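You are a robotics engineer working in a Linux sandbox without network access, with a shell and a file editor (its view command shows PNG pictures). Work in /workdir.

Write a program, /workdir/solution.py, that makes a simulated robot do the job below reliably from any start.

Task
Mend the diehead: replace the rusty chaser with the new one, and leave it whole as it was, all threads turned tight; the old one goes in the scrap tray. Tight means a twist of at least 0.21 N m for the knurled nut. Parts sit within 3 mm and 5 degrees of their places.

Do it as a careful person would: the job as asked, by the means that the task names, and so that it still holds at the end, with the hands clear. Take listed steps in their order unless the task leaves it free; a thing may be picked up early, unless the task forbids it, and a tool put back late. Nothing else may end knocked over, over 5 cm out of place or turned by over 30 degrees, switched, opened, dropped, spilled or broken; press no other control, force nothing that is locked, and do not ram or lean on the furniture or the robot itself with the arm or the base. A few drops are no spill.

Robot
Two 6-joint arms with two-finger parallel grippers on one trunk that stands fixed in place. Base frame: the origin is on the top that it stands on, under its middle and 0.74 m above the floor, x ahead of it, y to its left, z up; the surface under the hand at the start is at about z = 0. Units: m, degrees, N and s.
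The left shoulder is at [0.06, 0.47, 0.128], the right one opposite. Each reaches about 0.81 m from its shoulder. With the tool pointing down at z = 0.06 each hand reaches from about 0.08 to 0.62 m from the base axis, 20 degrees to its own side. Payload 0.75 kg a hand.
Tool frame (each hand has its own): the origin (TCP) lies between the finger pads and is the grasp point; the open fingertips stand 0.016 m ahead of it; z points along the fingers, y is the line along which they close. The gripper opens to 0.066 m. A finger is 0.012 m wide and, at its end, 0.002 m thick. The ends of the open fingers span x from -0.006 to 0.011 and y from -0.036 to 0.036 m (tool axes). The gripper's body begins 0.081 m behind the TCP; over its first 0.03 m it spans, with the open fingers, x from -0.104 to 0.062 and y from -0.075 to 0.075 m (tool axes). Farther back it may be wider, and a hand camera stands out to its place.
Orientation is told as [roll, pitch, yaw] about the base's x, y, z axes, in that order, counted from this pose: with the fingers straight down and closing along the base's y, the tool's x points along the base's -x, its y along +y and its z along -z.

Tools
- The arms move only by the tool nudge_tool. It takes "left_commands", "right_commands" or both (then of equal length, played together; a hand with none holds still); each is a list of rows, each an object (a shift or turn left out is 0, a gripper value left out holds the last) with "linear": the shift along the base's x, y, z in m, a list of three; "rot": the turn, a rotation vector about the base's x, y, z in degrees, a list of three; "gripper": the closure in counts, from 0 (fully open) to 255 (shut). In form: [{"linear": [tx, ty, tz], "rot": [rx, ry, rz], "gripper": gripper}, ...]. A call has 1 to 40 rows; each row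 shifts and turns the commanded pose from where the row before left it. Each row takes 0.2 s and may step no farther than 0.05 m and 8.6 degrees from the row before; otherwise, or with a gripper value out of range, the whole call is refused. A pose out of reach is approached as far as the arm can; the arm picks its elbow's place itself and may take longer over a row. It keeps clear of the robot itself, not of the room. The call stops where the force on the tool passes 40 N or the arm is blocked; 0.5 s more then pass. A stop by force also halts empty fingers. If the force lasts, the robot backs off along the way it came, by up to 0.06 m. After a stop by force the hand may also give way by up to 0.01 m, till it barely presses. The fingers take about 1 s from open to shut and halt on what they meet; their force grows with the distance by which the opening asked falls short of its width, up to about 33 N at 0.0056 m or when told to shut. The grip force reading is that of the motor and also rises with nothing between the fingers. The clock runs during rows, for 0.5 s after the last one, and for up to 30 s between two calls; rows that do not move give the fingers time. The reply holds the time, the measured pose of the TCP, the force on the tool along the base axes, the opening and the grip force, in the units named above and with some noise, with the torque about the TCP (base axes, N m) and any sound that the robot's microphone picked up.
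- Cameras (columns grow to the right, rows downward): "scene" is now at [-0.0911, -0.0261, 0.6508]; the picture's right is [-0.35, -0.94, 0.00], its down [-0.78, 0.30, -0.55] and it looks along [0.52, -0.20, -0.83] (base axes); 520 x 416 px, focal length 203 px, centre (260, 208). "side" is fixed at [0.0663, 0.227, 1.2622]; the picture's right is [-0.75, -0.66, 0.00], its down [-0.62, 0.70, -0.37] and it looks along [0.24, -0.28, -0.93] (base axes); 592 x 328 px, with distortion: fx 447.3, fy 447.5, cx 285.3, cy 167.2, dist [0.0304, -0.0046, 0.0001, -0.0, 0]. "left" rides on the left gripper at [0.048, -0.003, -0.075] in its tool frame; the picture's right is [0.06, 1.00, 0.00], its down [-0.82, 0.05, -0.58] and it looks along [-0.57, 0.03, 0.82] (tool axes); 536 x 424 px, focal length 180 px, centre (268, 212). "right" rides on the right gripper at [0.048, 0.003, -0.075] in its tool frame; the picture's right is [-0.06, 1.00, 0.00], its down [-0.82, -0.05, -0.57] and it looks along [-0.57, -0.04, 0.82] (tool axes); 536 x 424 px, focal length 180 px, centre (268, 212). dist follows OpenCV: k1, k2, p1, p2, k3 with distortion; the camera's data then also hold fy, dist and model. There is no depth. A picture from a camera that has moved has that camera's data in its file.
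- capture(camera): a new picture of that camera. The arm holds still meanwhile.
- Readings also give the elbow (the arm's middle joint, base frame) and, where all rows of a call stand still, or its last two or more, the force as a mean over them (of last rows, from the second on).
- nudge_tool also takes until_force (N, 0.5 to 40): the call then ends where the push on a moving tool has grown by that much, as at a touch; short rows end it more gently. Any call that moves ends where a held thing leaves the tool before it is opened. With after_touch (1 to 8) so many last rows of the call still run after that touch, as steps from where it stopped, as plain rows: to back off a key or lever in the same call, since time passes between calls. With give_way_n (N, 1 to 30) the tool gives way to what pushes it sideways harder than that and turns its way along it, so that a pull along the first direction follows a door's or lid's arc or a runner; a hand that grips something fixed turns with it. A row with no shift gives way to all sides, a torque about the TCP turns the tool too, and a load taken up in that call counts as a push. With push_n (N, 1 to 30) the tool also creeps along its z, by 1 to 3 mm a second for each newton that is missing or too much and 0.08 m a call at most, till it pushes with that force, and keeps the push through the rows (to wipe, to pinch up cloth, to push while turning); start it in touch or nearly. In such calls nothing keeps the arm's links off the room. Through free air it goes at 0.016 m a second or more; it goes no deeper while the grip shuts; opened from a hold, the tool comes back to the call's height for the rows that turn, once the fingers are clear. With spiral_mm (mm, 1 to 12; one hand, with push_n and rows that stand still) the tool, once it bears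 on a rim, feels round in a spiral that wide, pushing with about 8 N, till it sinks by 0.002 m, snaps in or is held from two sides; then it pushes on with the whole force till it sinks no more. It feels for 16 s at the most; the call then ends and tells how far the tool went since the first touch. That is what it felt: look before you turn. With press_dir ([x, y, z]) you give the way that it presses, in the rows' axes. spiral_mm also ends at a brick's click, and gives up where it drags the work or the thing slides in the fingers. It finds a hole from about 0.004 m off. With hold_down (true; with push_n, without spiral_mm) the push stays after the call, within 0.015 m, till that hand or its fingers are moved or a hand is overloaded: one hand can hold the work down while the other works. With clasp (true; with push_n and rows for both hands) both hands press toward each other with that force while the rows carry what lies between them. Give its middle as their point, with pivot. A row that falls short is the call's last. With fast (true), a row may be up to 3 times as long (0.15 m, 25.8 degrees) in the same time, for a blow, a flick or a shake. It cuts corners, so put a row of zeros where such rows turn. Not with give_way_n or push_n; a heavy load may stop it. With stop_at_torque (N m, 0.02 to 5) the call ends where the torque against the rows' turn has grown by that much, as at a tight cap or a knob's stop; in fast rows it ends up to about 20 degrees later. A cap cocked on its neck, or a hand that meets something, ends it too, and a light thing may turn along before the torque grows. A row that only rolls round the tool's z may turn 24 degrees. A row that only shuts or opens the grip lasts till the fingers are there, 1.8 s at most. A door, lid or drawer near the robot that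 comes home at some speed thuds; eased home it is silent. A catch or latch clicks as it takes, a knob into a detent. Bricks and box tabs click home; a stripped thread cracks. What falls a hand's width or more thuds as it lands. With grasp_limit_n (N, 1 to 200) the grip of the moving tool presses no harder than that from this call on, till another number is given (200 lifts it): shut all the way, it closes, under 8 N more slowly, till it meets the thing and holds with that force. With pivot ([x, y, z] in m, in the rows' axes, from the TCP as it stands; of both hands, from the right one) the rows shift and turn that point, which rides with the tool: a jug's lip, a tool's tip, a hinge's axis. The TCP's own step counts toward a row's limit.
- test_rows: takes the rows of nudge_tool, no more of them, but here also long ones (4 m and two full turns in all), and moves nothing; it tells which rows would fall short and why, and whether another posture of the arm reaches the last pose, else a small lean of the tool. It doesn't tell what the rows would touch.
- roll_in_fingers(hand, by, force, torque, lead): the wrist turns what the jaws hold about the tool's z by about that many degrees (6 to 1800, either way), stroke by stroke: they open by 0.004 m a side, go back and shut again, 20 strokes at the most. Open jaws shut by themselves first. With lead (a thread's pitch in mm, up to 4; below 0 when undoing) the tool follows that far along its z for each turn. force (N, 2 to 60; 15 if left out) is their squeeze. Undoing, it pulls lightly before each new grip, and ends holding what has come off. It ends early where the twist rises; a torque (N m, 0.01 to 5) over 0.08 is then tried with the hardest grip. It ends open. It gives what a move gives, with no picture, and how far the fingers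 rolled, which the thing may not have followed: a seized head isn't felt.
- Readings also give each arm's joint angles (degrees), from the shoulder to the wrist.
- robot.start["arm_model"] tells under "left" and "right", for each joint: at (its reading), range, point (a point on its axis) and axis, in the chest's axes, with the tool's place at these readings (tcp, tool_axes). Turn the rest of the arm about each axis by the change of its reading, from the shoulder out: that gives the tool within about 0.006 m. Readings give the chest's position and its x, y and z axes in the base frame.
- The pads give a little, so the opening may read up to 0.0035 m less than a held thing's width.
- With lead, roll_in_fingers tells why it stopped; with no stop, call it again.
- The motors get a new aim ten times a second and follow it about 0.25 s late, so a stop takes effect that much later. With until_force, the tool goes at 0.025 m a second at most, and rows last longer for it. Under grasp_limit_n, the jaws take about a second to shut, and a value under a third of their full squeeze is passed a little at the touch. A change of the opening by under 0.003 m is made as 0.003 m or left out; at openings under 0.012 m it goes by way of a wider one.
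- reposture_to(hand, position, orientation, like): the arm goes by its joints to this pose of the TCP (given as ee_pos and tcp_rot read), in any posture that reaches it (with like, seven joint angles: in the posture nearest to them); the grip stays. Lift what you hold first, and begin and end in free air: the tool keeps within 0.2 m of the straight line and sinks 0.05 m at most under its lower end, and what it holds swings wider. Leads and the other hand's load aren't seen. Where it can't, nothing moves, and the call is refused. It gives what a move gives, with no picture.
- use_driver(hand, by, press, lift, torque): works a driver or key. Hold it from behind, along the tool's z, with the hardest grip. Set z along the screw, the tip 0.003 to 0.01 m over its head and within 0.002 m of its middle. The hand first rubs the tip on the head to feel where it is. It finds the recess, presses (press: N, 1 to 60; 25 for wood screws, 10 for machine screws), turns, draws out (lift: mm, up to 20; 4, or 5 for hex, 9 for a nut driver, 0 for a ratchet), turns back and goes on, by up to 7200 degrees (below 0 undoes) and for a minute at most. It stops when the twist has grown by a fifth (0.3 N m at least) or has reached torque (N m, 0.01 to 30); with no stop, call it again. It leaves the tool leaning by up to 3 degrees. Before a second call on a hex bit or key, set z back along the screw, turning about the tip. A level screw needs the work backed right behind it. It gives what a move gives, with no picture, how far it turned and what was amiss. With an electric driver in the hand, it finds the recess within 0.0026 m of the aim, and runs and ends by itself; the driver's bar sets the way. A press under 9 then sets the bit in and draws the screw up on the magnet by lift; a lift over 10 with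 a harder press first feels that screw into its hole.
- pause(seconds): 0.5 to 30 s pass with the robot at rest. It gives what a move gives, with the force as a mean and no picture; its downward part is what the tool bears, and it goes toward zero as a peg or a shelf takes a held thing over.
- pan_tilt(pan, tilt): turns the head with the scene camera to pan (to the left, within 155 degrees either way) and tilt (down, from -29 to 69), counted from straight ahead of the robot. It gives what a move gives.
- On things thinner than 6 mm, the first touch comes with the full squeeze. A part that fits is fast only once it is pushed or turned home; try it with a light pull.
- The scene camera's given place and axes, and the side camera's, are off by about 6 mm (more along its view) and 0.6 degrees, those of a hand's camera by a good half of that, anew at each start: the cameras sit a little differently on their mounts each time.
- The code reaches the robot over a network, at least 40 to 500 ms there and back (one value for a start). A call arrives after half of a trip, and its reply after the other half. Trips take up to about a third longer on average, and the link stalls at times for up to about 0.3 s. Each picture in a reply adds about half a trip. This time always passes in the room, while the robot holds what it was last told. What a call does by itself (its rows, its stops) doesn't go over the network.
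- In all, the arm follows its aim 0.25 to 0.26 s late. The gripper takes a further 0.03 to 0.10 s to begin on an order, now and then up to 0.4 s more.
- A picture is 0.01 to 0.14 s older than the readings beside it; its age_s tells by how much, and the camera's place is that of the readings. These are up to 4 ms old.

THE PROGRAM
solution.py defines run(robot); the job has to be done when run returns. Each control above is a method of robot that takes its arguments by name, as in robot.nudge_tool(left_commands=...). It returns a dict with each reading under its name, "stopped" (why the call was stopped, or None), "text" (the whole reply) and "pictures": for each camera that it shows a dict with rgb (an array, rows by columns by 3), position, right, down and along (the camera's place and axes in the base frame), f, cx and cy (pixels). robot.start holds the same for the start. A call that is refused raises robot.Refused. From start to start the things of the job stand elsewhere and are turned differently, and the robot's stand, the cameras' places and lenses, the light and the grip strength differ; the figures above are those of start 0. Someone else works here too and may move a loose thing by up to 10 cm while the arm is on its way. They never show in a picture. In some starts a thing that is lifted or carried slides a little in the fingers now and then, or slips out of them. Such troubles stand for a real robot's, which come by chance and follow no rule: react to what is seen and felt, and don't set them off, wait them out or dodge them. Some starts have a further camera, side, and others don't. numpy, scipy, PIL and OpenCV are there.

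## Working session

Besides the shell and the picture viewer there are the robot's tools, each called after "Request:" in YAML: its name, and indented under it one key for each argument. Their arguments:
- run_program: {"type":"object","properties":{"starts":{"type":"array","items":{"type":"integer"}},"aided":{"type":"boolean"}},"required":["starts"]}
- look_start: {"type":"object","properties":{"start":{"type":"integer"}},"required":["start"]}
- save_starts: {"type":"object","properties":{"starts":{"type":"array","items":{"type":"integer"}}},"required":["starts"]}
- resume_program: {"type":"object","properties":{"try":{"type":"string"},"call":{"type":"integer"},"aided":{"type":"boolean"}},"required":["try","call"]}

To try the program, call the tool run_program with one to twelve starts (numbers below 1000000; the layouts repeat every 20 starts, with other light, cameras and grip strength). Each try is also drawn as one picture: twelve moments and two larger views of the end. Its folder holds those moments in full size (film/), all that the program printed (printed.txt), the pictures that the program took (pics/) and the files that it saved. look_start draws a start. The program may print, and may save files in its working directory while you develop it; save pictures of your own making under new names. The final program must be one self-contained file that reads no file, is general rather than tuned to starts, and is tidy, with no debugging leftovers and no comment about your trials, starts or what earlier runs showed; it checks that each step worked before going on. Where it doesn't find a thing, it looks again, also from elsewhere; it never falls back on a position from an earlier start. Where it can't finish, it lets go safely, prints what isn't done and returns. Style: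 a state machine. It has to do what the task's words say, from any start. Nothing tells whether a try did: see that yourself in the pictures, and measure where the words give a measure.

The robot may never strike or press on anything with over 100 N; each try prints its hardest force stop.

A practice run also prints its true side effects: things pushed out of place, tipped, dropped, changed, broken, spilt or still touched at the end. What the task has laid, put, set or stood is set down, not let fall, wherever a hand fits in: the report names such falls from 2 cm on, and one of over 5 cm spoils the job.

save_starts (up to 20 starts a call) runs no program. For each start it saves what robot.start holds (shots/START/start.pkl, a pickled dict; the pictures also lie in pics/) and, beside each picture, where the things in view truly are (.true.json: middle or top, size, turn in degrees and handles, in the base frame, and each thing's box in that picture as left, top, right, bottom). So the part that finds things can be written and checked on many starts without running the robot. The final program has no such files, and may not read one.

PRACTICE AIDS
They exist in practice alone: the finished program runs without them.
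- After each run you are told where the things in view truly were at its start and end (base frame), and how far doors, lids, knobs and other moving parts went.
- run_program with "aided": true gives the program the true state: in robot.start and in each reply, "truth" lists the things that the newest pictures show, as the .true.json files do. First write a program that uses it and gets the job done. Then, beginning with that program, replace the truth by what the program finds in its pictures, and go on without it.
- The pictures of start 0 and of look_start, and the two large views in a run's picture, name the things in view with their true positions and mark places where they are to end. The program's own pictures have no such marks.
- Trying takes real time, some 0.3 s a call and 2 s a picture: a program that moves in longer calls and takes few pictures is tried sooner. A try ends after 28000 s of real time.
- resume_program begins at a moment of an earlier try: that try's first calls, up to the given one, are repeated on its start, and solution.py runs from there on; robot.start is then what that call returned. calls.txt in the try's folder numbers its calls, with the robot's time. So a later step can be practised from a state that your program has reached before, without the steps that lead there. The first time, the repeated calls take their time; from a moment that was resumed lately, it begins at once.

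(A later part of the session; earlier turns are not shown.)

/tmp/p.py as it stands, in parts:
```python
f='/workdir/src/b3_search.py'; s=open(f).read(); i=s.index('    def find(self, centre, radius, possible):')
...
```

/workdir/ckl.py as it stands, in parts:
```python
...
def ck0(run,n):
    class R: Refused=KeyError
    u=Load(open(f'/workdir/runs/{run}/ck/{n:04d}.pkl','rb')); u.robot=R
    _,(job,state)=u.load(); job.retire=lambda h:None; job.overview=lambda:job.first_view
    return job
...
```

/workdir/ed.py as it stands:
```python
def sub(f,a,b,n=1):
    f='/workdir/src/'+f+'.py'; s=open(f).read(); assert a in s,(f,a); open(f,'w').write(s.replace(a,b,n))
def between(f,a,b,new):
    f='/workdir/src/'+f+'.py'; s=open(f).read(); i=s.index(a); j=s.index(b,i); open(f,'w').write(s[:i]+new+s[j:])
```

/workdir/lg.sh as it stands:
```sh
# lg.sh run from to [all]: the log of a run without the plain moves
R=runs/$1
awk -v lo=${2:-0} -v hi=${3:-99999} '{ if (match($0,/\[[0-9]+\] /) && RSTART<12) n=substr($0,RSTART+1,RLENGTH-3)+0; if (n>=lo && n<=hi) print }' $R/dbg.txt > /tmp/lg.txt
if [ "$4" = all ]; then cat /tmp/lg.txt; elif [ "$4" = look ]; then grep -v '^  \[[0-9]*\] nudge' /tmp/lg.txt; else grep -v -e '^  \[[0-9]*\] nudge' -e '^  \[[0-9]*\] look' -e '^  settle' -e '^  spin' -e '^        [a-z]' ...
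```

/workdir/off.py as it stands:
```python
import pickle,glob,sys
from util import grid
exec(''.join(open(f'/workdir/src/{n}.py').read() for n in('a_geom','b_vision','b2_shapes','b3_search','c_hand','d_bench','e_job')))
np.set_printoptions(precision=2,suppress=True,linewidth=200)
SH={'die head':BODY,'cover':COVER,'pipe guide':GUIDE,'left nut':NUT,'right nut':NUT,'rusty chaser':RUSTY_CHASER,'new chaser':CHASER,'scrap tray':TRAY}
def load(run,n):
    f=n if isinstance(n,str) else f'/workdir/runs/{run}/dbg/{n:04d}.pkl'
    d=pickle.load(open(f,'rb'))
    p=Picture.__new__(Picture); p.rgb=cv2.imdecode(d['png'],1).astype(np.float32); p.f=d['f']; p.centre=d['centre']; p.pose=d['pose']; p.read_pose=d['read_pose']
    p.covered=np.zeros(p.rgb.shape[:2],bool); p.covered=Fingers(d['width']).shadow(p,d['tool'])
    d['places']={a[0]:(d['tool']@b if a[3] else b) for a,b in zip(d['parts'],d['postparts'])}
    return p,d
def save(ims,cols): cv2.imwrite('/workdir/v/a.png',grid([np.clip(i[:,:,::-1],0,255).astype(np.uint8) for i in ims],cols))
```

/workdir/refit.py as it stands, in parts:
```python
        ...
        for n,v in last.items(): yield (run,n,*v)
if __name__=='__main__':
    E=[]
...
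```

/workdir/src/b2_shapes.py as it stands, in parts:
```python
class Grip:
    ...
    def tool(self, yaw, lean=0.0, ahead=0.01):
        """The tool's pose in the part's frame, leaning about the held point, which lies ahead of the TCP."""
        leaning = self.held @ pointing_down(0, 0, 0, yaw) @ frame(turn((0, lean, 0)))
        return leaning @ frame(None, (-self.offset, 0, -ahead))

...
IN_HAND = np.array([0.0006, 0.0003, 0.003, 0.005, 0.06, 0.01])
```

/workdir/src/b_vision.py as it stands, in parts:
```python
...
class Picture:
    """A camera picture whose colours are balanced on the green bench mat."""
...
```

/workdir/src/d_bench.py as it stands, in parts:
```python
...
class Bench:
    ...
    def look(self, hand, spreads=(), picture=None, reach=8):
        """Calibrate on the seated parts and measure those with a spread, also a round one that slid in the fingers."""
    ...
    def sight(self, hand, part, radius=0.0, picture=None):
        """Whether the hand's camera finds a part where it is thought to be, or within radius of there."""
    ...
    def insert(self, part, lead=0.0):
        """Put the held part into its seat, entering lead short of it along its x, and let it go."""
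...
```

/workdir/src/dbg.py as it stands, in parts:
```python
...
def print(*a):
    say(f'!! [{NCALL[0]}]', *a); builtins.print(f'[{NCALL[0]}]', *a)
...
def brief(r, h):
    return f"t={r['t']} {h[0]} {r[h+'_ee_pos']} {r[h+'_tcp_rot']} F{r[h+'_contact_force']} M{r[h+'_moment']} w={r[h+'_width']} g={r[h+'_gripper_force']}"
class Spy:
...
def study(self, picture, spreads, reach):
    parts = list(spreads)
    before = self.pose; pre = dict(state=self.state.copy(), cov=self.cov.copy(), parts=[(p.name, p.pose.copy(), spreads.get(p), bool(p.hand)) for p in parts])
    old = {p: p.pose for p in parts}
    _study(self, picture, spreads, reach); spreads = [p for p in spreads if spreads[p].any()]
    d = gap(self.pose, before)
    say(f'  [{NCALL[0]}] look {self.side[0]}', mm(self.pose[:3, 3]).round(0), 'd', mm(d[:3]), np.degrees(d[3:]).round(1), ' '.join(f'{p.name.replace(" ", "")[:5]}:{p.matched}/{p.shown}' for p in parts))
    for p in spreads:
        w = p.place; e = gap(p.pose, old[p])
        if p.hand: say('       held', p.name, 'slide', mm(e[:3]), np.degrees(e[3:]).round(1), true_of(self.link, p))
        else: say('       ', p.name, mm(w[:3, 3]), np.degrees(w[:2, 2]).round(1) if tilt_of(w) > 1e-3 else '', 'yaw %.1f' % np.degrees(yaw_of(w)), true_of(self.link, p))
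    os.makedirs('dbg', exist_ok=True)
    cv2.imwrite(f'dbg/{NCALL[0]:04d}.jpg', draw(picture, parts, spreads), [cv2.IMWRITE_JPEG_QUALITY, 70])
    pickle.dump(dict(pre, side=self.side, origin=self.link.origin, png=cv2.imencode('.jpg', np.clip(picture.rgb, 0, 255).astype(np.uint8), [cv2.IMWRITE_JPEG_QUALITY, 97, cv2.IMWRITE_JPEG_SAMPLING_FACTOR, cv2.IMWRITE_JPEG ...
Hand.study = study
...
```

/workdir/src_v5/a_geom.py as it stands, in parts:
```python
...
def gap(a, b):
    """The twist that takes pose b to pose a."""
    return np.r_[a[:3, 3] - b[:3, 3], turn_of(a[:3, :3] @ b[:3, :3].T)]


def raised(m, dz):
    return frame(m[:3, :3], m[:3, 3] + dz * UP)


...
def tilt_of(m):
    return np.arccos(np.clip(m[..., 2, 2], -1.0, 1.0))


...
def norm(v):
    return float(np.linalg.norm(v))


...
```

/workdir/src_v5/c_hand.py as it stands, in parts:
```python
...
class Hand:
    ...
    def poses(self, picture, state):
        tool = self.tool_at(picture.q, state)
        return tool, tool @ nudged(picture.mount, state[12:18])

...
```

View /workdir/v/a.png

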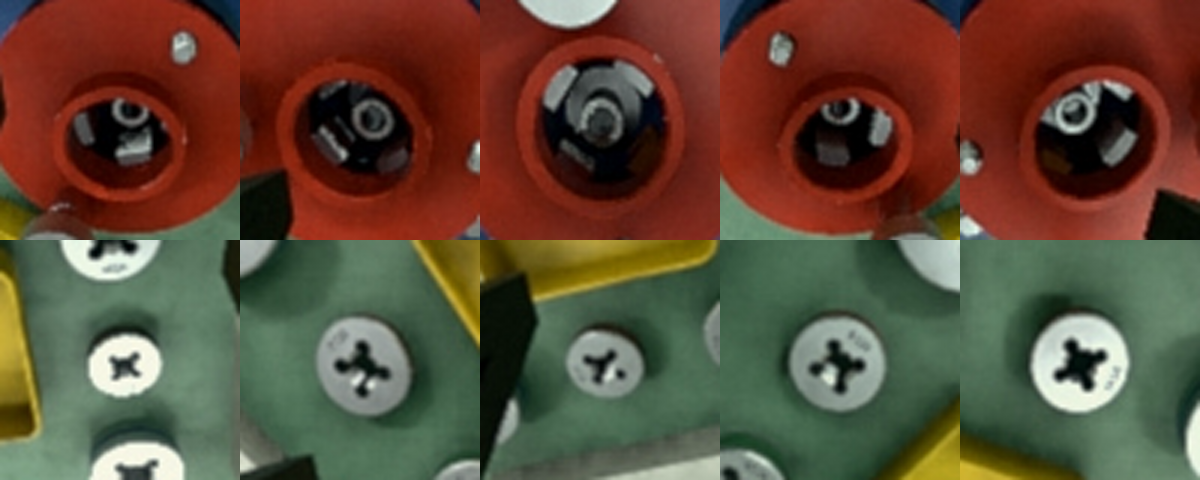

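```bash
cd /workdir && cat refit.py; cat > t39.py <<'EOF'
# in-hand fits, offline
import re,sys
from ckl import *
import glob
def load(run,n):
    d=pickle.load(open(f'/workdir/runs/{run}/dbg/{n:04d}.pkl','rb'))
    p=Picture.__new__(Picture); p.rgb=cv2.imdecode(d['png'],1).astype(np.float32); p.f=d['f']; p.centre=d['centre']; p.pose=d['pose']; p.read_pose=d['read_pose']; p.q=d['q']; p.mount=d['mount']
    p.covered=np.zeros(p.rgb.shape[:2],bool)
    return p,d
def setup(run,n):
    cks=sorted(int(f[-8:-4]) for f in glob.glob(f'/workdir/runs/{run}/ck/*.pkl')); job=ck0(run,max(c for c in cks if c<=n))
    p,d=load(run,n); hand=[h for h in job.hands if h.side==d['side']][0]; hand.state,hand.cov=d['state'],d['cov']
    job.link.reading=dict(job.link.reading); job.link.reading[hand.side+'_width']=d['width']; job.link.reading[hand.side+'_gripper_force']=33
    for q in job.movable: q.hand=None; q.seated=False; q.lost=False
    for name,pose,spread,held in d['parts']:
        q=[q for q in [job.body]+job.movable if q.name==name][0]; q.pose=pose; q.hand=hand if held else None; q.seated=not held
        if held: H=q
    return job,hand,p,d,H
def one(a):
    run,n=a; job,hand,p,d,H=setup(run,n); before=H.pose; t0=time.time()
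    job.look(hand,picture=p); tool=hand.poses(p,hand.state)[0]; pl=tool@H.pose; mid=(pl@H.shape.middle)[:3,3]
    T=[(np.array(t['centre'])-job.link.true_origin,t) for t in d['truth'] if 'centre' in t and t['name'][-3:]==H.name[-3:]]
    if not T: return ''
    v,t=min(T,key=lambda c:norm(c[0]-mid)); e=gap(H.pose,before)
    return f"{run} {n} {H.name:10s} {H.matched}/{H.shown} slide {(e[:3]*1000).round(1)} {np.degrees(e[4]):.1f} err {((mid-v)*1000).round(1)} tilt {np.degrees(tilt_of(pl)):.0f} T{t['tilt']}"
if __name__=='__main__':
    J=[('042_start324',n) for n in (651,654,656,703,727)]+[('041_start316',614),('041_start316',277),('042_start322',431),('041_start313',250),('040_start312',157),('034_start201',257),('034_start201',382),('027_start17',644),('027_start17',70)]
    for a in J:
        try: print(one(a))
        except Exception as e: print(a,repr(e)[:80])
EOF
python3 t39.py
```

```text
from off import *
import re
st=pickle.load(open('shots/17/start.pkl','rb'))
class R: start=st; Refused=KeyError
def setup(run,n):
    p,d=load(run,n); p.q=d['q']; p.mount=d['mount']
    link=Link(R); link.origin=d['origin']; link.reading={d['side']+'_width':d['width'],**{k:v for k,v in st.items() if 'width' not in k}}
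    h=Hand(link,d['side'])
    return p,d,h
def again(p,d,h,name,pose,reach):
    h.state,h.cov=d['state'].copy(),d['cov'].copy(); sp={}
    for nm,ps,s,held in d['parts']:
        q=Part(nm,SH[nm]); q.pose=ps; q.hand=h if held else None; sp[q]=s
        if nm==name: me=q; q.pose=ps if pose is None else pose
    h.study(p,sp,reach); return me,h.tool_at(p.q)
def looks(pat):
    for f in sorted(sum((glob.glob(f'runs/{x}*/dbg.txt') for x in pat),[])):
        run=f.split('/')[1]; L=open(f).read().split('\n'); last={}
        for i,l in enumerate(L):
            m=re.match(r'\s+\[(\d+)\] look',l)
            if m and i+1<len(L):
                k=re.match(r'\s{8}([a-z ]+) \[.*err \[(.*?)\] Tyaw \S+ Ttilt (\d+)',L[i+1])
                if k: last[int(m[1])]=(k[1],np.array(k[2].split(),float),int(k[3]))
                else: last.pop(int(m[1]),None)
        for n,v in last.items(): yield (run,n,*v)
if __name__=='__main__':
    E=[]
    for run,n,name,err,tilt in looks(sys.argv[1:]):
        if np.linalg.norm(err)>15 or tilt>3: continue
        p,d,h=setup(run,n)
        if d['places'][name][2,3]>.01 or d['tool'][2,3]<.05: continue
        true=d['places'][name][:2,3]*1000-err[:2]; o=[]
        for reach in (8,16):
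            me,t=again(p,d,h,name,None,reach); o+=[np.linalg.norm(me.pose[:2,3]*1000-true),me.matched,me.shown]
        E.append(o)
        if abs(o[0]-o[3])>1 or o[0]>5: print(run,n,name,np.round(o,1),flush=True)
    E=np.array(E); print(len(E),E.mean(0))
042_start324 651 right nut  2/24 slide [0. 0. 0.] 0.0 err [ 0.2  0.5 10.7] tilt 0 T1
042_start324 654 right nut  3/24 slide [0. 0. 0.] 0.0 err [-1.1 -1.4 11.7] tilt 0 T1
042_start324 656 right nut  3/24 slide [0. 0. 0.] 0.0 err [-1.1 -1.6 11.6] tilt 1 T2
042_start324 703 right nut  23/23 slide [0. 0. 0.] 0.0 err [ 0.2 -0.6  1.1] tilt 1 T1
042_start324 727 right nut  21/25 slide [ 3.4 -0.  12.4] 5.1 err [4.3 1.  6.2] tilt 6 T2
041_start316 614 right nut  25/25 slide [0.2 0.  6. ] -0.3 err [0.2 0.1 0.9] tilt 0 T0
041_start316 277 cover      106/110 slide [0.2 0.  6.5] 0.1 err [-0.4  0.7 -1.2] tilt 0 T0
042_start322 431 left nut   25/25 slide [0.3 0.1 2.7] 0.3 err [ 0.4  0.5 -0.4] tilt 1 T1
041_start313 250 right nut  22/23 slide [-3.6 -0.   1.1] -6.7 err [-1.8 -0.4 -1.6] tilt 7 T6
040_start312 157 left nut   16/23 slide [ 3.1  0.  -4.1] 6.0 err [-0.5 -5.3  6. ] tilt 7 T1
034_start201 257 right nut  22/23 slide [-3.4 -0.  -0.2] -6.4 err [-0.1 -0.7 -0.2] tilt 6 T5
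034_start201 382 cover      106/110 slide [ 0.4 -0.   6.5] 0.2 err [-0.  -0.4 -0.1] tilt 0 T0
027_start17 644 pipe guide 75/75 slide [ 0.3 -0.1  4.5] -0.1 err [-0.5 -0.3 -0.4] tilt 1 T0
027_start17 70 pipe guide 73/74 slide [-0.3 -0.1  2.1] -1.4 err [-1.1 -2.2  1.1] tilt 1 T1
```

```bash
cd /workdir && cat > /tmp/p.py <<'EOF'
import sys; sys.path.insert(0,'/workdir')
from ed import *
between('d_bench','''        if held and held.shape.cylinders and not held.lost:''','''    def sight(self''','''        if held and held.shape.cylinders and not held.lost:
            self.follow(held, picture, spreads)
        else:
            hand.study(picture, spreads, reach)
        return picture

    def follow(self, held, picture, spreads):
        """Fit a picture that shows a part in the fingers, however far it has slid down in them."""
        hand, before, fits = held.hand, held.pose, []
        state, cov = hand.state, hand.cov
        for start in [raised(before, slide) for slide in (0.0, 0.005, 0.01, 0.015)]:
            hand.state, hand.cov, held.pose = state, cov, start
            hand.study(picture, {**spreads, held: IN_HAND}, 8)
            merit = held.recognised * (held.clarity - 20 * norm(gap(held.pose, start)[:3]))
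            fits.append((merit, hand.state, hand.cov, held.pose))
        merit, hand.state, hand.cov, pose = max(fits, key=lambda found: found[0])
        slide = gap(pose, before)
        held.pose = pose if merit > 0 and (norm(slide[:3]) > 0.0015 or norm(slide[3:]) > 0.03) else before

''')
EOF
python3 /tmp/p.py; python3 t39.py
```

```text
042_start324 651 right nut  26/26 slide [-1.5 -0.1 13.2] -2.7 err [ 0.5  0.9 -2.5] tilt 2 T1
042_start324 654 right nut  26/26 slide [-1.4 -0.  12.9] -2.6 err [-1.6 -1.6 -1.2] tilt 3 T1
042_start324 656 right nut  26/26 slide [-1.6 -0.  12.4] -3.3 err [-1.4 -1.5 -0.8] tilt 3 T2
042_start324 703 right nut  5/26 slide [0. 0. 0.] 0.0 err [ 0.2 -0.6  1.1] tilt 1 T1
042_start324 727 right nut  23/25 slide [ 2.  -0.1 13.9] 4.1 err [3.4 0.6 4.8] tilt 5 T2
041_start316 614 right nut  26/26 slide [-0.2  0.   6.4] -0.5 err [-0.   0.   0.5] tilt 0 T0
041_start316 277 cover      108/110 slide [0.2 0.1 6.5] 0.1 err [-0.4  0.7 -1.2] tilt 0 T0
042_start322 431 left nut   11/26 slide [-0.   0.1  3. ] 0.1 err [ 0.4  0.7 -0.7] tilt 1 T1
041_start313 250 right nut  13/24 slide [-3.6 -0.   1.1] -6.7 err [-1.8 -0.4 -1.6] tilt 7 T6
040_start312 157 left nut   5/26 slide [ 3.1  0.  -4.1] 6.0 err [-0.5 -5.3  6. ] tilt 7 T1
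034_start201 257 right nut  17/24 slide [-3.4 -0.  -0.2] -6.4 err [-0.1 -0.7 -0.2] tilt 6 T5
034_start201 382 cover      105/110 slide [ 0.4 -0.   6.5] 0.2 err [-0.  -0.4 -0.2] tilt 0 T0
027_start17 644 pipe guide 74/75 slide [ 0.  -0.1  4.7] -0.4 err [-0.5 -0.1 -0.6] tilt 0 T0
027_start17 70 pipe guide 74/75 slide [-0.3 -0.1  2.1] -1.4 err [-1.1 -2.2  1.1] tilt 1 T1
```

```bash
cd /workdir && W=200 sh lg.sh 040_start312 152 162 all | cut -c1-170; python3 - <<'EOF'
import cv2,numpy as np,glob
fs=[f for f in sorted(glob.glob('/workdir/runs/040_start312/dbg/01[456]*.jpg')) if 148<=int(f[-8:-4])<=163][-3:]
print(fs)
ims=[cv2.imread(f)[200:620,330:750] for f in fs]
cv2.imwrite('/workdir/v/a.png',np.hstack(ims))
EOF
```

```text
  [152] nudge 1  t=396.8 l [0.3545, 0.0173, 0.1076] [-1.5, 4.4, 158.0] F[3.7, -3.0, 0.2] M[0.1, 0.01, 0.0] w=0.0476 g=0.1
  [153] nudge 1  t=398.3 l [0.3547, 0.0176, 0.1076] [-1.6, 4.4, 158.0] F[0.8, -1.2, 1.2] M[-0.18, 0.0, -0.01] w=0.0286 g=33.0
  * [153] hold left nut left [-1.1  0.  34.8] [0.1 0. ] w=0.0286 g=33.0 q=[  58.   38.   56.   -4.   83. -143.]
  [154] nudge 37  t=406.7 l [0.3526, 0.0127, 0.1099] [-4.2, 0.2, 83.6] F[4.9, -9.1, 2.0] M[-0.04, -0.03, -0.05] w=0.0281 g=32.9
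  spin -286/-286 drift [-2.  -4.9  2.4] lean [-0.4 -0.6] twist -0.05
  [155] nudge 6  t=408.9 l [0.3521, 0.0122, 0.1152] [-4.0, 0.4, 83.4] F[0.2, -0.9, -3.0] M[-0.03, -0.07, -0.01] w=0.0281 g=32.9
  * [155] dip [-1.7 40.  80.6][-0.6 -0.8][0.2, -0.9, -3.0]
  [156] nudge 4  t=410.8 l [0.3521, 0.0107, 0.1337] [-3.9, 0.9, 83.4] F[-1.6, 2.0, -3.0] M[-0.1, -0.11, 0.01] w=0.0281 g=32.9
  [157] look l [ -1.  38. 134.] d [ 0.1 -0.1 -0. ] [-0.  -0.1  0.1] diehe:29/34 cover:64/65 right:10/10 leftn:18/23
       held left nut slide [ 3.1  0.  -4. ] [ 0.   6.1 -0. ] | err [-0. -6.  6.] Tyaw 20.0 Ttilt 1
  * [158] spot left nut base [132. 160.] yaw -120
  [159] nudge 10  t=415.1 l [0.1459, 0.1429, 0.1226] [-3.3, -8.0, 37.0] F[1.4, -2.8, -1.5] M[0.07, 0.04, 0.02] w=0.0281 g=33.6
  [160] nudge 4  t=416.9 l [0.1421, 0.1419, 0.0683] [-3.6, -7.9, 36.3] F[0.7, -0.2, 1.1] M[0.11, 0.02, 0.04] w=0.0281 g=33.2
  [161] look l [-211.  172.   67.] d [-0.1  0.6 -0.5] [0.1 0.1 0. ] diehe:7/10 cover:0/0 right:0/0 leftn:20/24
       held left nut slide [-0.2 -0.1  0.2] [-0.   0.1  0. ] | err [-5. -4.  5.] Tyaw -26.0 Ttilt 7
  [162] nudge 5  t=419.9 l [0.1429, 0.142, 0.0397] [-3.5, -7.5, 36.1] F[-0.1, -0.2, 0.5] M[0.08, 0.03, 0.07] w=0.0281 g=33.1
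  settle 0 [0.5 0.1 0. ] [ 0.1 -0.1  0. ]
['/workdir/runs/040_start312/dbg/0150.jpg', '/workdir/runs/040_start312/dbg/0157.jpg', '/workdir/runs/040_start312/dbg/0161.jpg']
```

View /workdir/v/a.png

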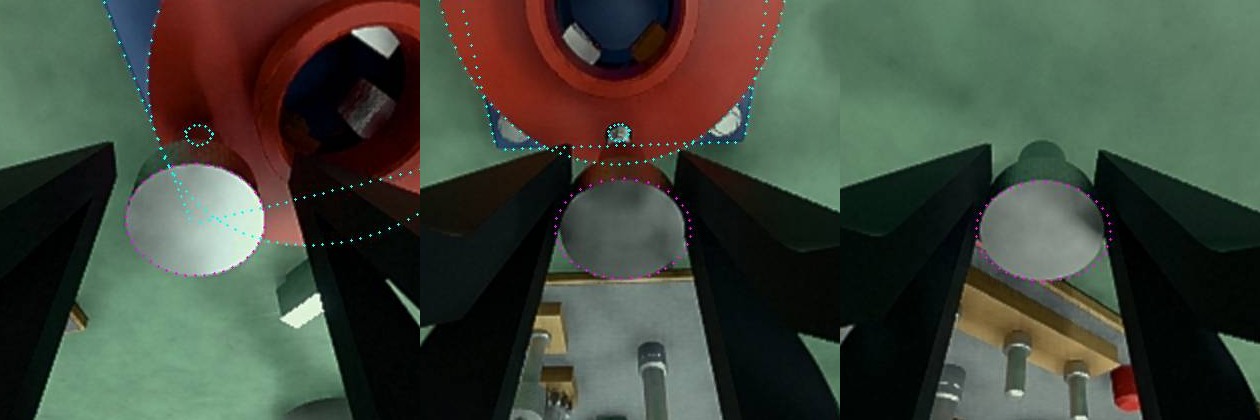

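```bash
cd /workdir && ls && wc -l src/*.py && cat mk.sh && cat ed.py && cat lg.sh
```

```text
D.pkl
__pycache__
an1.py
an2.py
an3.py
an4.py
ckl.py
crop.py
ed.py
fr.py
lg.sh
mk.sh
off.py
pics
raw.py
refit.py
resume.txt
runs
shots
show.py
solution.py
solution_038.py
solution_039.py
solution_baseline_033.py
src
src_old
src_v1
src_v2
src_v3
src_v4
src_v5
start0
stress_036.txt
stress_old.txt
t1.py
t10.py
t11.py
t12.py
t13.py
t14.py
t15.py
t16.py
t17.py
t18.py
t19.py
t2.py
t20.py
t21.py
t22.py
t23.py
t24.py
t25.py
t26.py
t27.py
t28.py
t29.py
t3.py
t30.py
t31.py
t32.py
t33.py
t34.py
t35.py
t36.py
t37.py
t38.py
t39.py
t4.py
t5.py
t6.py
t7.py
t8.py
t9.py
tri.py
util.py
v
vis0.py
vis1.py
   146 src/a_geom.py
   129 src/b2_shapes.py
   114 src/b3_search.py
   331 src/b_vision.py
   366 src/c_hand.py
   564 src/d_bench.py
   192 src/dbg.py
   224 src/e_job.py
  2066 total
# mk.sh [final]
if [ "$1" = final ]; then cat src/a_geom.py src/b_vision.py src/b2_shapes.py src/b3_search.py src/c_hand.py src/d_bench.py src/e_job.py > solution.py
else cat src/a_geom.py src/b_vision.py src/b2_shapes.py src/b3_search.py src/c_hand.py src/d_bench.py src/e_job.py src/dbg.py > solution.py; fi
python3 -m py_compile solution.py; python3 -m pyflakes solution.py 2>/dev/null | head
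def sub(f,a,b,n=1):
    f='/workdir/src/'+f+'.py'; s=open(f).read(); assert a in s,(f,a); open(f,'w').write(s.replace(a,b,n))
def between(f,a,b,new):
    f='/workdir/src/'+f+'.py'; s=open(f).read(); i=s.index(a); j=s.index(b,i); open(f,'w').write(s[:i]+new+s[j:])
# lg.sh run from to [all]: the log of a run without the plain moves
R=runs/$1
awk -v lo=${2:-0} -v hi=${3:-99999} '{ if (match($0,/\[[0-9]+\] /) && RSTART<12) n=substr($0,RSTART+1,RLENGTH-3)+0; if (n>=lo && n<=hi) print }' $R/dbg.txt > /tmp/lg.txt
if [ "$4" = all ]; then cat /tmp/lg.txt; elif [ "$4" = look ]; then grep -v '^  \[[0-9]*\] nudge' /tmp/lg.txt; else grep -v -e '^  \[[0-9]*\] nudge' -e '^  \[[0-9]*\] look' -e '^  settle' -e '^  spin' -e '^        [a-z]' -e 'hold .* nut' /tmp/lg.txt; fi | cut -c1-${W:-170}
```

```bash
cd /workdir && cat src/a_geom.py src/c_hand.py
```

```text
"""Mend the die head: swap its rusty chaser for the new one and put it together again.

Each hand calibrates itself against the die head with its own camera. All poses are 4 x 4
matrices in the die head's frame (origin on the bench under its middle, the studs on the
y axis) unless said otherwise. Lengths are in metres, angles in radians.
"""

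from collections import Counter
from contextlib import suppress
from itertools import product

import cv2
import numpy as np
from scipy.spatial.transform import Rotation

# ---------------------------------------------------------------- geometry

UP = np.array([0.0, 0.0, 1.0])
FINGERS_DOWN = np.diag([-1.0, 1.0, -1.0])


def frame(rot=None, pos=(0.0, 0.0, 0.0)):
    m = np.eye(4)
    if rot is not None:
        m[:3, :3] = rot
    m[:3, 3] = pos
    return m


def inverse(m):
    return frame(m[:3, :3].T, -m[:3, :3].T @ m[:3, 3])


def apply(m, points):
    return np.asarray(points, float) @ m[:3, :3].T + m[:3, 3]


def turn(vector):
    return cv2.Rodrigues(np.asarray(vector, float))[0]


def turn_of(rot):
    return Rotation.from_matrix(rot).as_rotvec()


def nudged(m, twist):
    """The pose m, shifted by twist[:3] and turned about its own origin by twist[3:]."""
    return frame(turn(twist[3:]) @ m[:3, :3], m[:3, 3] + twist[:3])


def gap(a, b):
    """The twist that takes pose b to pose a."""
    return np.r_[a[:3, 3] - b[:3, 3], turn_of(a[:3, :3] @ b[:3, :3].T)]


def raised(m, dz):
    return frame(m[:3, :3], m[:3, 3] + dz * UP)


def upright(x, y, z=0.0, yaw=0.0):
    return frame(turn(UP * yaw), (x, y, z))


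def pointing_down(x, y, z, yaw=0.0):
    return frame(turn(UP * yaw) @ FINGERS_DOWN, (x, y, z))


def yaw_of(m):
    return np.arctan2(-m[0, 1], m[1, 1])


def heading(vector):
    return np.arctan2(vector[1], vector[0])


def tilt_of(m):
    return np.arccos(np.clip(m[..., 2, 2], -1.0, 1.0))


def wrap(angle, period=2 * np.pi):
    return (angle + period / 2) % period - period / 2


def norm(v):
    return float(np.linalg.norm(v))


def ramp(x, low, high):
    return np.clip((x - low) / (high - low), 0.0, 1.0)


class Chain:
    """Nominal kinematics of one arm, in the base frame."""

    JOINTS = [0, 1, 3, 4, 5, 6]

    def __init__(self, start, side):
        model = start["arm_model"][side]
        chest = frame(np.array(start["chest axes"], float).T, start["chest position"])
        self.at = np.radians(model["at"])[self.JOINTS]
        self.limits = np.radians(model["range"])[self.JOINTS]
        self.points = apply(chest, model["point"])[self.JOINTS]
        axes = np.array(model["axis"])[self.JOINTS] @ chest[:3, :3].T
        self.axes = axes / np.linalg.norm(axes, axis=1)[:, None]
        tool = Rotation.from_matrix(np.array(model["tool_axes"]).T).as_matrix()
        self.tool = chest @ frame(tool, model["tcp"])
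        self.roll_sense = np.sign(self.axes[5] @ self.tool[:3, 2])

    def forward(self, q):
        """Tool pose and Jacobian at the joint angles q."""
        m, axes, points = np.eye(4), np.zeros((6, 3)), np.zeros((6, 3))
        for j in range(6):
            axes[j] = m[:3, :3] @ self.axes[j]
            points[j] = m[:3, :3] @ self.points[j] + m[:3, 3]
            rot = turn(self.axes[j] * (q[j] - self.at[j]))
            m = m @ frame(rot, self.points[j] - rot @ self.points[j])
        m = m @ self.tool
        return m, np.vstack([np.cross(axes, m[:3, 3] - points).T, axes.T])

    def guess(self, goal):
        """Joint angles with the elbow up that face a tool pose."""
        swing = wrap(heading(goal[:3, 3] - self.points[0]) - heading(self.points[4] - self.points[0]))
        q = np.array([self.at[0] + swing * self.axes[0, 2], 0.4, 1.3, 0.0, 1.5, 0.0])
        q[5] = self.roll_sense * heading(self.forward(q)[0][:3, :3].T @ goal[:3, 0])
        return q

    def solve(self, goal, q=None):
        """Joint angles (near q, if given) for a tool pose, or None if there are none."""
        q = self.guess(goal) if q is None else np.array(q, float)
        for _ in range(25):
            m, jac = self.forward(q)
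            error = gap(goal, m)
            if np.abs(error).max() < 1e-5:
                return q
            step = np.linalg.solve(jac.T @ jac + 1e-5 * np.eye(6), jac.T @ error)
            q += step * min(1.0, 0.4 / np.abs(step).max())
            q[2] = max(q[2], 0.25)
        return None

    def refine(self, pose, q):
        """Coarse joint readings, sharpened by the finer reading of the tool's pose."""
        m, jac = self.forward(q)
        weight = np.array([1e8] * 3 + [1e6] * 3)
        lhs = jac.T @ (weight[:, None] * jac) + 3e5 * np.eye(6)
        return q + np.linalg.solve(lhs, jac.T @ (weight * gap(pose, m)))



def fit(picture, poses, state, cov, spreads, fingers, reach):
    """Iterated Kalman update of a hand's calibration and of the parts' poses from one picture's edges.

    poses gives the tool's and the camera's pose for a state. A part may shift, and turn about its
    top, as far as its spread allows, and its outline may look a fraction of a pixel too wide.
    """
    size, parts = len(state), list(spreads)
    prior = np.diag(np.concatenate([np.ones(size)] + [np.r_[spreads[part] + 1e-6, 0.3] ** -2.0 for part in parts]))
    prior[:size, :size] = np.linalg.inv(cov)
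    pivots = {part: upright(0, 0, part.shape.height - 0.005) for part in parts}
    first = {part: part.pose @ pivots[part] for part in parts}
    columns = {part: size + 7 * k for k, part in enumerate(parts)}
    x, information = np.zeros(len(prior)), prior
    for reach in [reach] * (2 if reach > 8 else 1) + [r for r in (16, 10, 6, 4, 2.5) if r < reach] + [2, 2]:
        tool, picture.pose = poses(state + x[:size])
        bumped = [poses(state + x[:size] + 1e-5 * e) for e in np.eye(size)]
        by_tool = np.array([gap(t, tool) for t, _ in bumped]).T / 1e-5
        by_camera = np.array([gap(c, picture.pose) for _, c in bumped]).T / 1e-5
        picture.covered = fingers.shape.shadow(picture, tool)
        placed = {part: tool @ part.pose if part.hand else part.pose for part in parts}
        blocks = []
        for part, place in [*placed.items(), (fingers, tool)]:
            points, slope, offsets = match(picture, part, place, None if part is fingers else placed, reach)
            jac = np.zeros((len(points), len(x)))
            jac[:, :size] = -np.c_[slope, np.cross(points - picture.pose[:3, 3], slope)] @ by_camera
            if part.hand or part is fingers:
                jac[:, :size] += np.c_[slope, np.cross(points - tool[:3, 3], slope)] @ by_tool
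            if part is not fingers:
                axes, arms = tool[:3, :3] if part.hand else np.eye(3), points - (place @ pivots[part])[:3, 3]
                own = np.c_[slope @ axes, np.cross(arms, slope) @ axes, np.ones(len(points))]
                jac[:, columns[part]:columns[part] + 7] = own
                offsets = offsets - x[columns[part] + 6]
            blocks.append((jac, offsets, np.full(len(offsets), 2.0 if part is fingers else 0.8)))
        jac, offsets, noise = (np.concatenate(b) for b in zip(*blocks))
        step = np.zeros(len(x))
        for scale in (1.0, 0.6, 0.35, 0.25, 0.2):
            cut = max(0.4, reach * scale)
            weight = 1 / (1 + ((offsets - jac @ step) / cut) ** 2) / (noise * max(1.0, cut)) ** 2
            information = jac.T @ (weight[:, None] * jac) + prior
            step = np.linalg.solve(information, jac.T @ (weight * offsets) - prior @ x)
        x += step
        for part, column in columns.items():
            part.pose = nudged(first[part], x[column:column + 6] * (spreads[part] > 0)) @ inverse(pivots[part])
    picture.pose = poses(state + x[:size])[1]
    return state + x[:size], np.linalg.inv(information)[:size, :size]


def match(picture, part, place, occluders, reach):
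    """The outline points whose edge is found, how their pixels move with them, and how far off the edge is."""
    eye = picture.pose[:3, 3]
    points, tangents, outward = part.shape.edges(apply(inverse(place), eye))
    points, tangents, outward = apply(place, points), tangents @ place[:3, :3].T, outward @ place[:3, :3].T
    pixels = picture.project(points)
    normals = (picture.project(points + 1e-4 * tangents) - pixels)[:, ::-1] * (1, -1)
    normals *= np.sign(((picture.project(points + 1e-4 * outward) - pixels) * normals).sum(1))[:, None]
    normals /= np.linalg.norm(normals, axis=1)[:, None] + 1e-12
    shown = picture.within(pixels) if occluders is None else picture.shows(pixels)
    for other, where in (occluders or {}).items():
        shown &= ~other.shape.hides(apply(inverse(where), eye), apply(inverse(where), points + 3e-4 * outward))
    offsets, found = np.zeros(len(points)), shown.copy()
    if shown.any():
        offsets[shown], found[shown] = picture.find_edges(pixels[shown], normals[shown], part.shape.kind, reach)
    part.shown, part.matched = int(shown.sum()), int((found & (np.abs(offsets) < 1.0)).sum())
    slope = np.stack([((picture.project(points + 1e-6 * e) - pixels) * normals).sum(1) / 1e-6
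                      for e in np.eye(3)], axis=1)
    return points[found], slope[found], offsets[found]


# ---------------------------------------------------------------- one calibrated hand

class Trouble(Exception):
    """A step didn't work."""


class Link:
    """The robot's controls, its newest readings and the die head's pose in the base frame."""

    def __init__(self, robot):
        self.robot, self.reading, self.origin = robot, robot.start, np.eye(4)

    def call(self, name, **arguments):
        try:
            self.reading = getattr(self.robot, name)(**arguments)
        except self.robot.Refused as refusal:
            raise Trouble(f"a call was refused: {refusal}") from refusal
        return self.reading

    def capture(self, camera):
        return Picture(self.robot.capture(camera=camera)["pictures"][camera])


class Hand:
    """An arm with its camera, calibrated into the die head's frame from what it sees.

    The filter's state holds the die head's place (3), joint offsets (6), the arm's sag (3),
    the camera's mounting error (6) and a small remainder (6) that fades as the arm moves.
    """

    SPREAD = np.r_[0.012, 0.012, 0.05, 0.02, 0.015, 0.015, 0.04, 0.03, 0.02, 0.03, 0.04, 0.05,
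                   [0.004] * 3, [0.006] * 3, [0.0006] * 3, [0.003] * 3]
    DEAD_BAND = np.radians([0.11, 0.7, 0.38, 0.2, 0.18, 0.12])
    WAIST, SHOULDER, ELBOW, FOREARM, WRIST, ROLL = np.eye(6)

    def __init__(self, link, side):
        self.link, self.side = link, side
        self.chain = Chain(link.robot.start, side)
        self.sign = np.sign(self.chain.points[0, 1])
        self.mounts = []
        self.aim = self.last_look = self.q
        self.forget()

    def forget(self):
        self.state, self.cov = np.zeros(len(self.SPREAD)), np.diag(self.SPREAD ** 2)

    # ---- readings

    def read(self, name):
        return self.link.reading[f"{self.side}_{name}"]

    @property
    def read_pose(self):
        rot = Rotation.from_euler("xyz", self.read("tcp_rot"), degrees=True).as_matrix()
        return frame(rot @ FINGERS_DOWN, self.read("ee_pos"))

    @property
    def q(self):
        return self.chain.refine(self.read_pose, np.radians(self.read("joint angles"))[Chain.JOINTS])

    @property
    def pose(self):
        return self.tool_at(self.q)

    @property
    def roll(self):
        return self.q[5] * self.chain.roll_sense

    @property
    def shoulder(self):
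        return apply(inverse(self.link.origin), self.chain.points[0])

    @property
    def twist(self):
        """The torque against a clockwise roll of the tool."""
        return -float(np.dot(self.read("moment"), self.read_pose[:3, 2]))

    def grips(self, width):
        return -0.0045 < self.read("width") - width < 0.0025 and self.read("gripper_force") > 5

    # ---- calibrated kinematics

    def placement(self, state):
        return upright(state[0], state[1], 0, state[2]) @ inverse(self.link.origin)

    def bend(self, q, state):
        m, jac = self.chain.forward(q)
        lever = -(jac[2] + np.cross(jac[3:].T, -0.1 * m[:3, 2])[:, 2])
        return state[3:9] + lever * np.r_[0, state[9:11], 0, state[11], 0]

    def tool_at(self, q, state=None):
        state = self.state if state is None else state
        return nudged(self.placement(state) @ self.chain.forward(q + self.bend(q, state))[0], state[18:])

    def joints_for(self, goal, near=None):
        """The joint readings at which the tool truly is at goal, or None."""
        bent = self.chain.solve(inverse(self.placement(self.state)) @ nudged(goal, -self.state[18:]), near)
        if bent is None:
            return None
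        q = bent - self.bend(bent - self.bend(bent, self.state), self.state)
        return np.r_[q[:5], wrap(q[5])] if near is None else q

    def strain(self, goal):
        """How awkward a tool pose is for the arm: 0 if easy, infinite if it can't be held."""
        q = self.joints_for(goal)
        if q is None or q[2] < 0.36 or q[4] < 0.35 or np.min((self.chain.limits - q[:, None]) * (-1, 1)) < 0.15:
            return np.inf
        body = self.link.origin @ goal @ frame(None, (-0.02, 0, -0.1))
        pole = body[:3, :3].T @ -np.r_[body[:2, 3], 0]
        if abs(pole[0]) < 0.115 and abs(pole[1]) < 0.105:
            return np.inf
        return float(ramp(-q[2], -1.1, -0.3) + 0.3 * ramp(abs(q[5]), 2.3, 3.0) + 0.5 * ramp(abs(q[3]), 0.3, 1.3))

    def within_reach(self, goal):
        """The tool pose, drawn in towards an easy place and rolled as far as needed to be held."""
        easy = self.shoulder + 0.35 * self.link.origin[:3, :3].T @ (0.8, -0.6 * self.sign, 0)
        for share in np.linspace(0, 1, 26):
            drawn = nudged(goal, np.r_[share * (easy - goal[:3, 3])[:2], 0, 0, 0, 0])
            for roll in (0.0, 0.5):
                if self.strain(drawn @ upright(0, 0, 0, roll)) < np.inf:
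                    return drawn @ upright(0, 0, 0, roll)
        raise Trouble(f"the {self.side} hand can't get near {np.round(goal[:3, 3], 3)}")

    def rolled(self, goal, roll):
        """The tool pose, turned about its z till the wrist stands at that roll."""
        return goal @ upright(0, 0, 0, roll - self.reachable(goal)[5] * self.chain.roll_sense)

    def reachable(self, goal):
        q = self.joints_for(goal)
        if q is None:
            raise Trouble(f"the {self.side} hand can't reach {np.round(goal[:3, 3], 3)}")
        return q

    # ---- seeing

    def capture(self):
        """A picture, posed by the present calibration."""
        picture = self.link.capture(self.side)
        self.mounts.append(inverse(self.read_pose) @ picture.read_pose)
        picture.mount = frame(Rotation.from_matrix([m[:3, :3] for m in self.mounts]).mean().as_matrix(),
                              np.median([m[:3, 3] for m in self.mounts], axis=0))
        picture.q = self.chain.refine(picture.read_pose @ inverse(picture.mount), self.q)
        keep = np.ones(len(self.state))
        keep[18:] = 0.9 * np.exp(-norm(picture.q - self.last_look) / 0.5)
        self.last_look = picture.q
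        self.state = self.state * keep
        self.cov = self.cov * np.outer(keep, keep) + np.diag((1 - keep ** 2) * self.SPREAD ** 2)
        tool, picture.pose = self.poses(picture, self.state)
        picture.covered = Fingers(self.read("width")).shadow(picture, tool)
        return picture

    def poses(self, picture, state):
        tool = self.tool_at(picture.q, state)
        return tool, tool @ nudged(picture.mount, state[12:18])

    def align(self, picture, point, seen_at):
        """Correct the calibration roughly, given where a known point seems to be."""
        def pixel(state):
            picture.pose = self.poses(picture, state)[1]
            return picture.project(point)

        target, first = picture.project(seen_at), pixel(self.state)
        slope = np.array([pixel(self.state + 1e-5 * e) - first for e in np.eye(len(self.state))]).T / 1e-5
        gain = self.cov @ slope.T @ np.linalg.inv(slope @ self.cov @ slope.T + 25 * np.eye(2))
        self.state, self.cov = self.state + gain @ (target - first), self.cov - gain @ slope @ self.cov

    def study(self, picture, spreads, reach):
        """Fit the calibration and the parts' poses, each within its spread, to the picture's edges."""
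        fingers = Part("fingers", Fingers(self.read("width")))
        self.state, self.cov = fit(picture, lambda state: self.poses(picture, state), self.state, self.cov,
                                   spreads, fingers, reach)

    # ---- moving

    def send(self, rows, **options):
        return self.link.call("nudge_tool", **{f"{self.side}_commands": rows}, **options)

    def command(self, aim):
        """The commanded pose under which the arm's weight lets the joints sag to the angles aim."""
        reach = norm(self.chain.forward(aim)[0][:2, 3] - self.chain.points[0, :2])
        roll = aim[5] * self.chain.roll_sense
        forearm, wrist = (0.1 - 0.25 * np.cos(roll)) * self.chain.roll_sense, 0.43 + 0.35 * np.sin(roll)
        return self.chain.forward(aim + np.radians([0, -2.3 * reach, -0.75, forearm, wrist, 0]))[0]

    def drive(self, joints, rest=1, opening=None, touching=False, slacken=False, **options):
        """Go through joint angles, leading each joint by its friction's dead band; tell if it was stopped.

        In free air the friction's state is taken anew from where the joints come to rest, and a
        stop is a trouble. In touch with something the command stays ahead of them, and presses.
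        """
        start = q = self.q
        lag = np.where(slacken, 0.0, self.aim - q)
        commanded, rows = self.command(self.aim), []
        for goal in joints:
            moves = np.abs(goal - q) > 3e-4
            lag = np.where(moves, np.sign(goal - q) * self.DEAD_BAND, lag)
            q = np.where(moves, goal, q)
            target = self.command(q + lag)
            step = gap(target, commanded)
            for left in range(int(max(norm(step[:3]) / 0.048, norm(step[3:]) / 0.146)) + 1, 0, -1):
                step = gap(target, commanded) / left
                shift, rot = np.round(step[:3], 4), np.round(np.degrees(step[3:]), 1)
                rows.append({"linear": shift.tolist(), "rot": rot.tolist()})
                commanded = nudged(commanded, np.r_[shift, np.radians(rot)])
        rows += [{"linear": [0.0, 0.0, 0.0]}] * rest
        if opening is not None:
            rows = [{**row, "gripper": counts(opening)} for row in rows]
        stopped = None
        for first in range(0, len(rows), 40):
            stopped = stopped or self.send(rows[first:first + 40], **options)["stopped"]
        now = self.q
        self.aim = now if stopped else q + lag
        if not stopped and not touching:
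            slid = (np.abs(now - start) > 0.002) & (np.abs(q - start) > 3e-4)
            self.aim = now + np.clip(np.where(slid, lag, self.aim - now), -self.DEAD_BAND, self.DEAD_BAND)
        if stopped and not touching:
            raise Trouble(f"the {self.side} hand was stopped: {stopped}")
        return bool(stopped)

    def line(self, here, q, goal, step):
        """Joint angles along a straight line of the tool, with the wrist rolling the way that its range allows."""
        joints, end = [q], self.reachable(goal)
        roll = np.clip(end[5], *(self.chain.limits[5] * 0.985)) - q[5]
        way = gap(goal @ upright(0, 0, 0, (q[5] - end[5]) * self.chain.roll_sense), here)
        count = int(max(norm(way[:3]) / step, norm(way[3:]) / 0.14, abs(roll) / 0.135)) + 1
        for k in range(1, count + 1):
            q = self.joints_for(nudged(here, way * k / count), joints[-1])
            joints.append(joints[-1] + (end - joints[-1]) * (1 - self.ROLL) / (count - k + 1) if q is None else q)
        return [q + self.ROLL * roll * k / count for k, q in enumerate(joints)][1:]

    def move(self, *goals, step=0.03, **options):
        """Go straight from one tool pose to the next."""
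        joints = [self.q]
        for here, goal in zip((self.pose, *goals), goals):
            joints += self.line(here, joints[-1], goal, step)
        return self.drive(joints[1:], **options)

    def spin(self, angle, **options):
        """Roll the wrist alone; a positive angle is clockwise as the tool sees it."""
        start, count = np.where(self.ROLL, self.aim, self.q), int(abs(angle) / 0.14) + 1
        return self.drive([start + self.ROLL * self.chain.roll_sense * angle * k / count
                           for k in range(1, count + 1)], touching=True, **options)

    def slopes(self, q, tip):
        """How each joint shifts the point tip of the tool."""
        here = apply(self.tool_at(q), tip)
        return np.array([apply(self.tool_at(q + 1e-4 * e), tip) - here for e in np.eye(6)]).T / 1e-4

    def sideways(self, q, tip, shift):
        """The turn of waist and wrist that shifts the point tip that far in x and y."""
        pair = np.array([self.WAIST, self.WRIST])
        return np.linalg.solve(self.slopes(q, tip)[:2] @ pair.T, shift) @ pair

    def downward(self, q, tip, depth):
        """The turn of the shoulder that sinks the point tip that far."""
        return -self.SHOULDER * depth / self.slopes(q, tip)[2, 1]

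    def dip(self, tip, depth):
        """Sink (or rise) by the shoulder alone, so that the other joints stay where they were set."""
        q, count = self.q, int(abs(depth) / 0.002) + 1
        way = self.downward(q, tip, depth)
        self.drive([q + way * k / count for k in range(1, count + 1)], rest=2, touching=True, slacken=True)

    def wiggle(self, tip, radius):
        """Circle sideways about the present place, keeping up the push."""
        q = self.q
        share = np.linspace(0, 1, 31)[1:, None]
        size = radius * np.minimum(1.0, np.minimum(2.5 * share, 8 * (1 - share)))
        circles = size * np.c_[np.cos(6 * np.pi * share), np.sin(6 * np.pi * share)]
        self.drive(q + circles @ [self.sideways(q, tip, e) for e in np.eye(2)], touching=True)

    def settle(self, goal, tip=(0.0, 0.0, 0.0), tolerance=0.0008, height=0.0018, lean=0.015):
        """Small corrections till the point tip of the tool rests at its place at goal, or nearly."""
        for tries in range(24):
            slack = 1 + max(0, tries - 10) / 10
            error, askew = apply(goal, tip) - apply(self.pose, tip), norm(gap(goal, self.pose)[3:])
            if abs(error[2]) > slack * height or askew > slack * lean or norm(error[:2]) > 0.004:
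                self.move(goal)
            elif norm(error[:2]) > slack * tolerance:
                q = self.q
                step = self.sideways(q, tip, error[:2])
                step *= np.abs(step) * np.linalg.norm(self.slopes(q, tip), axis=0) > 0.6 * tolerance
                self.drive([q + 0.7 * step], slacken=step == 0)
            else:
                return
        if norm(apply(goal, tip) - apply(self.pose, tip)) > 0.005:
            raise Trouble(f"the {self.side} hand doesn't get to its place")

    def jaws(self, opening):
        """Take the strain off the joints, so that they stay put, and work the fingers."""
        self.drive([self.q], rest=0, touching=True, slacken=True)
        self.send([{"gripper": counts(opening)}])


def counts(opening):
    return int(np.clip(round(255 * (1 - opening / 0.066)), 0, 255))
```

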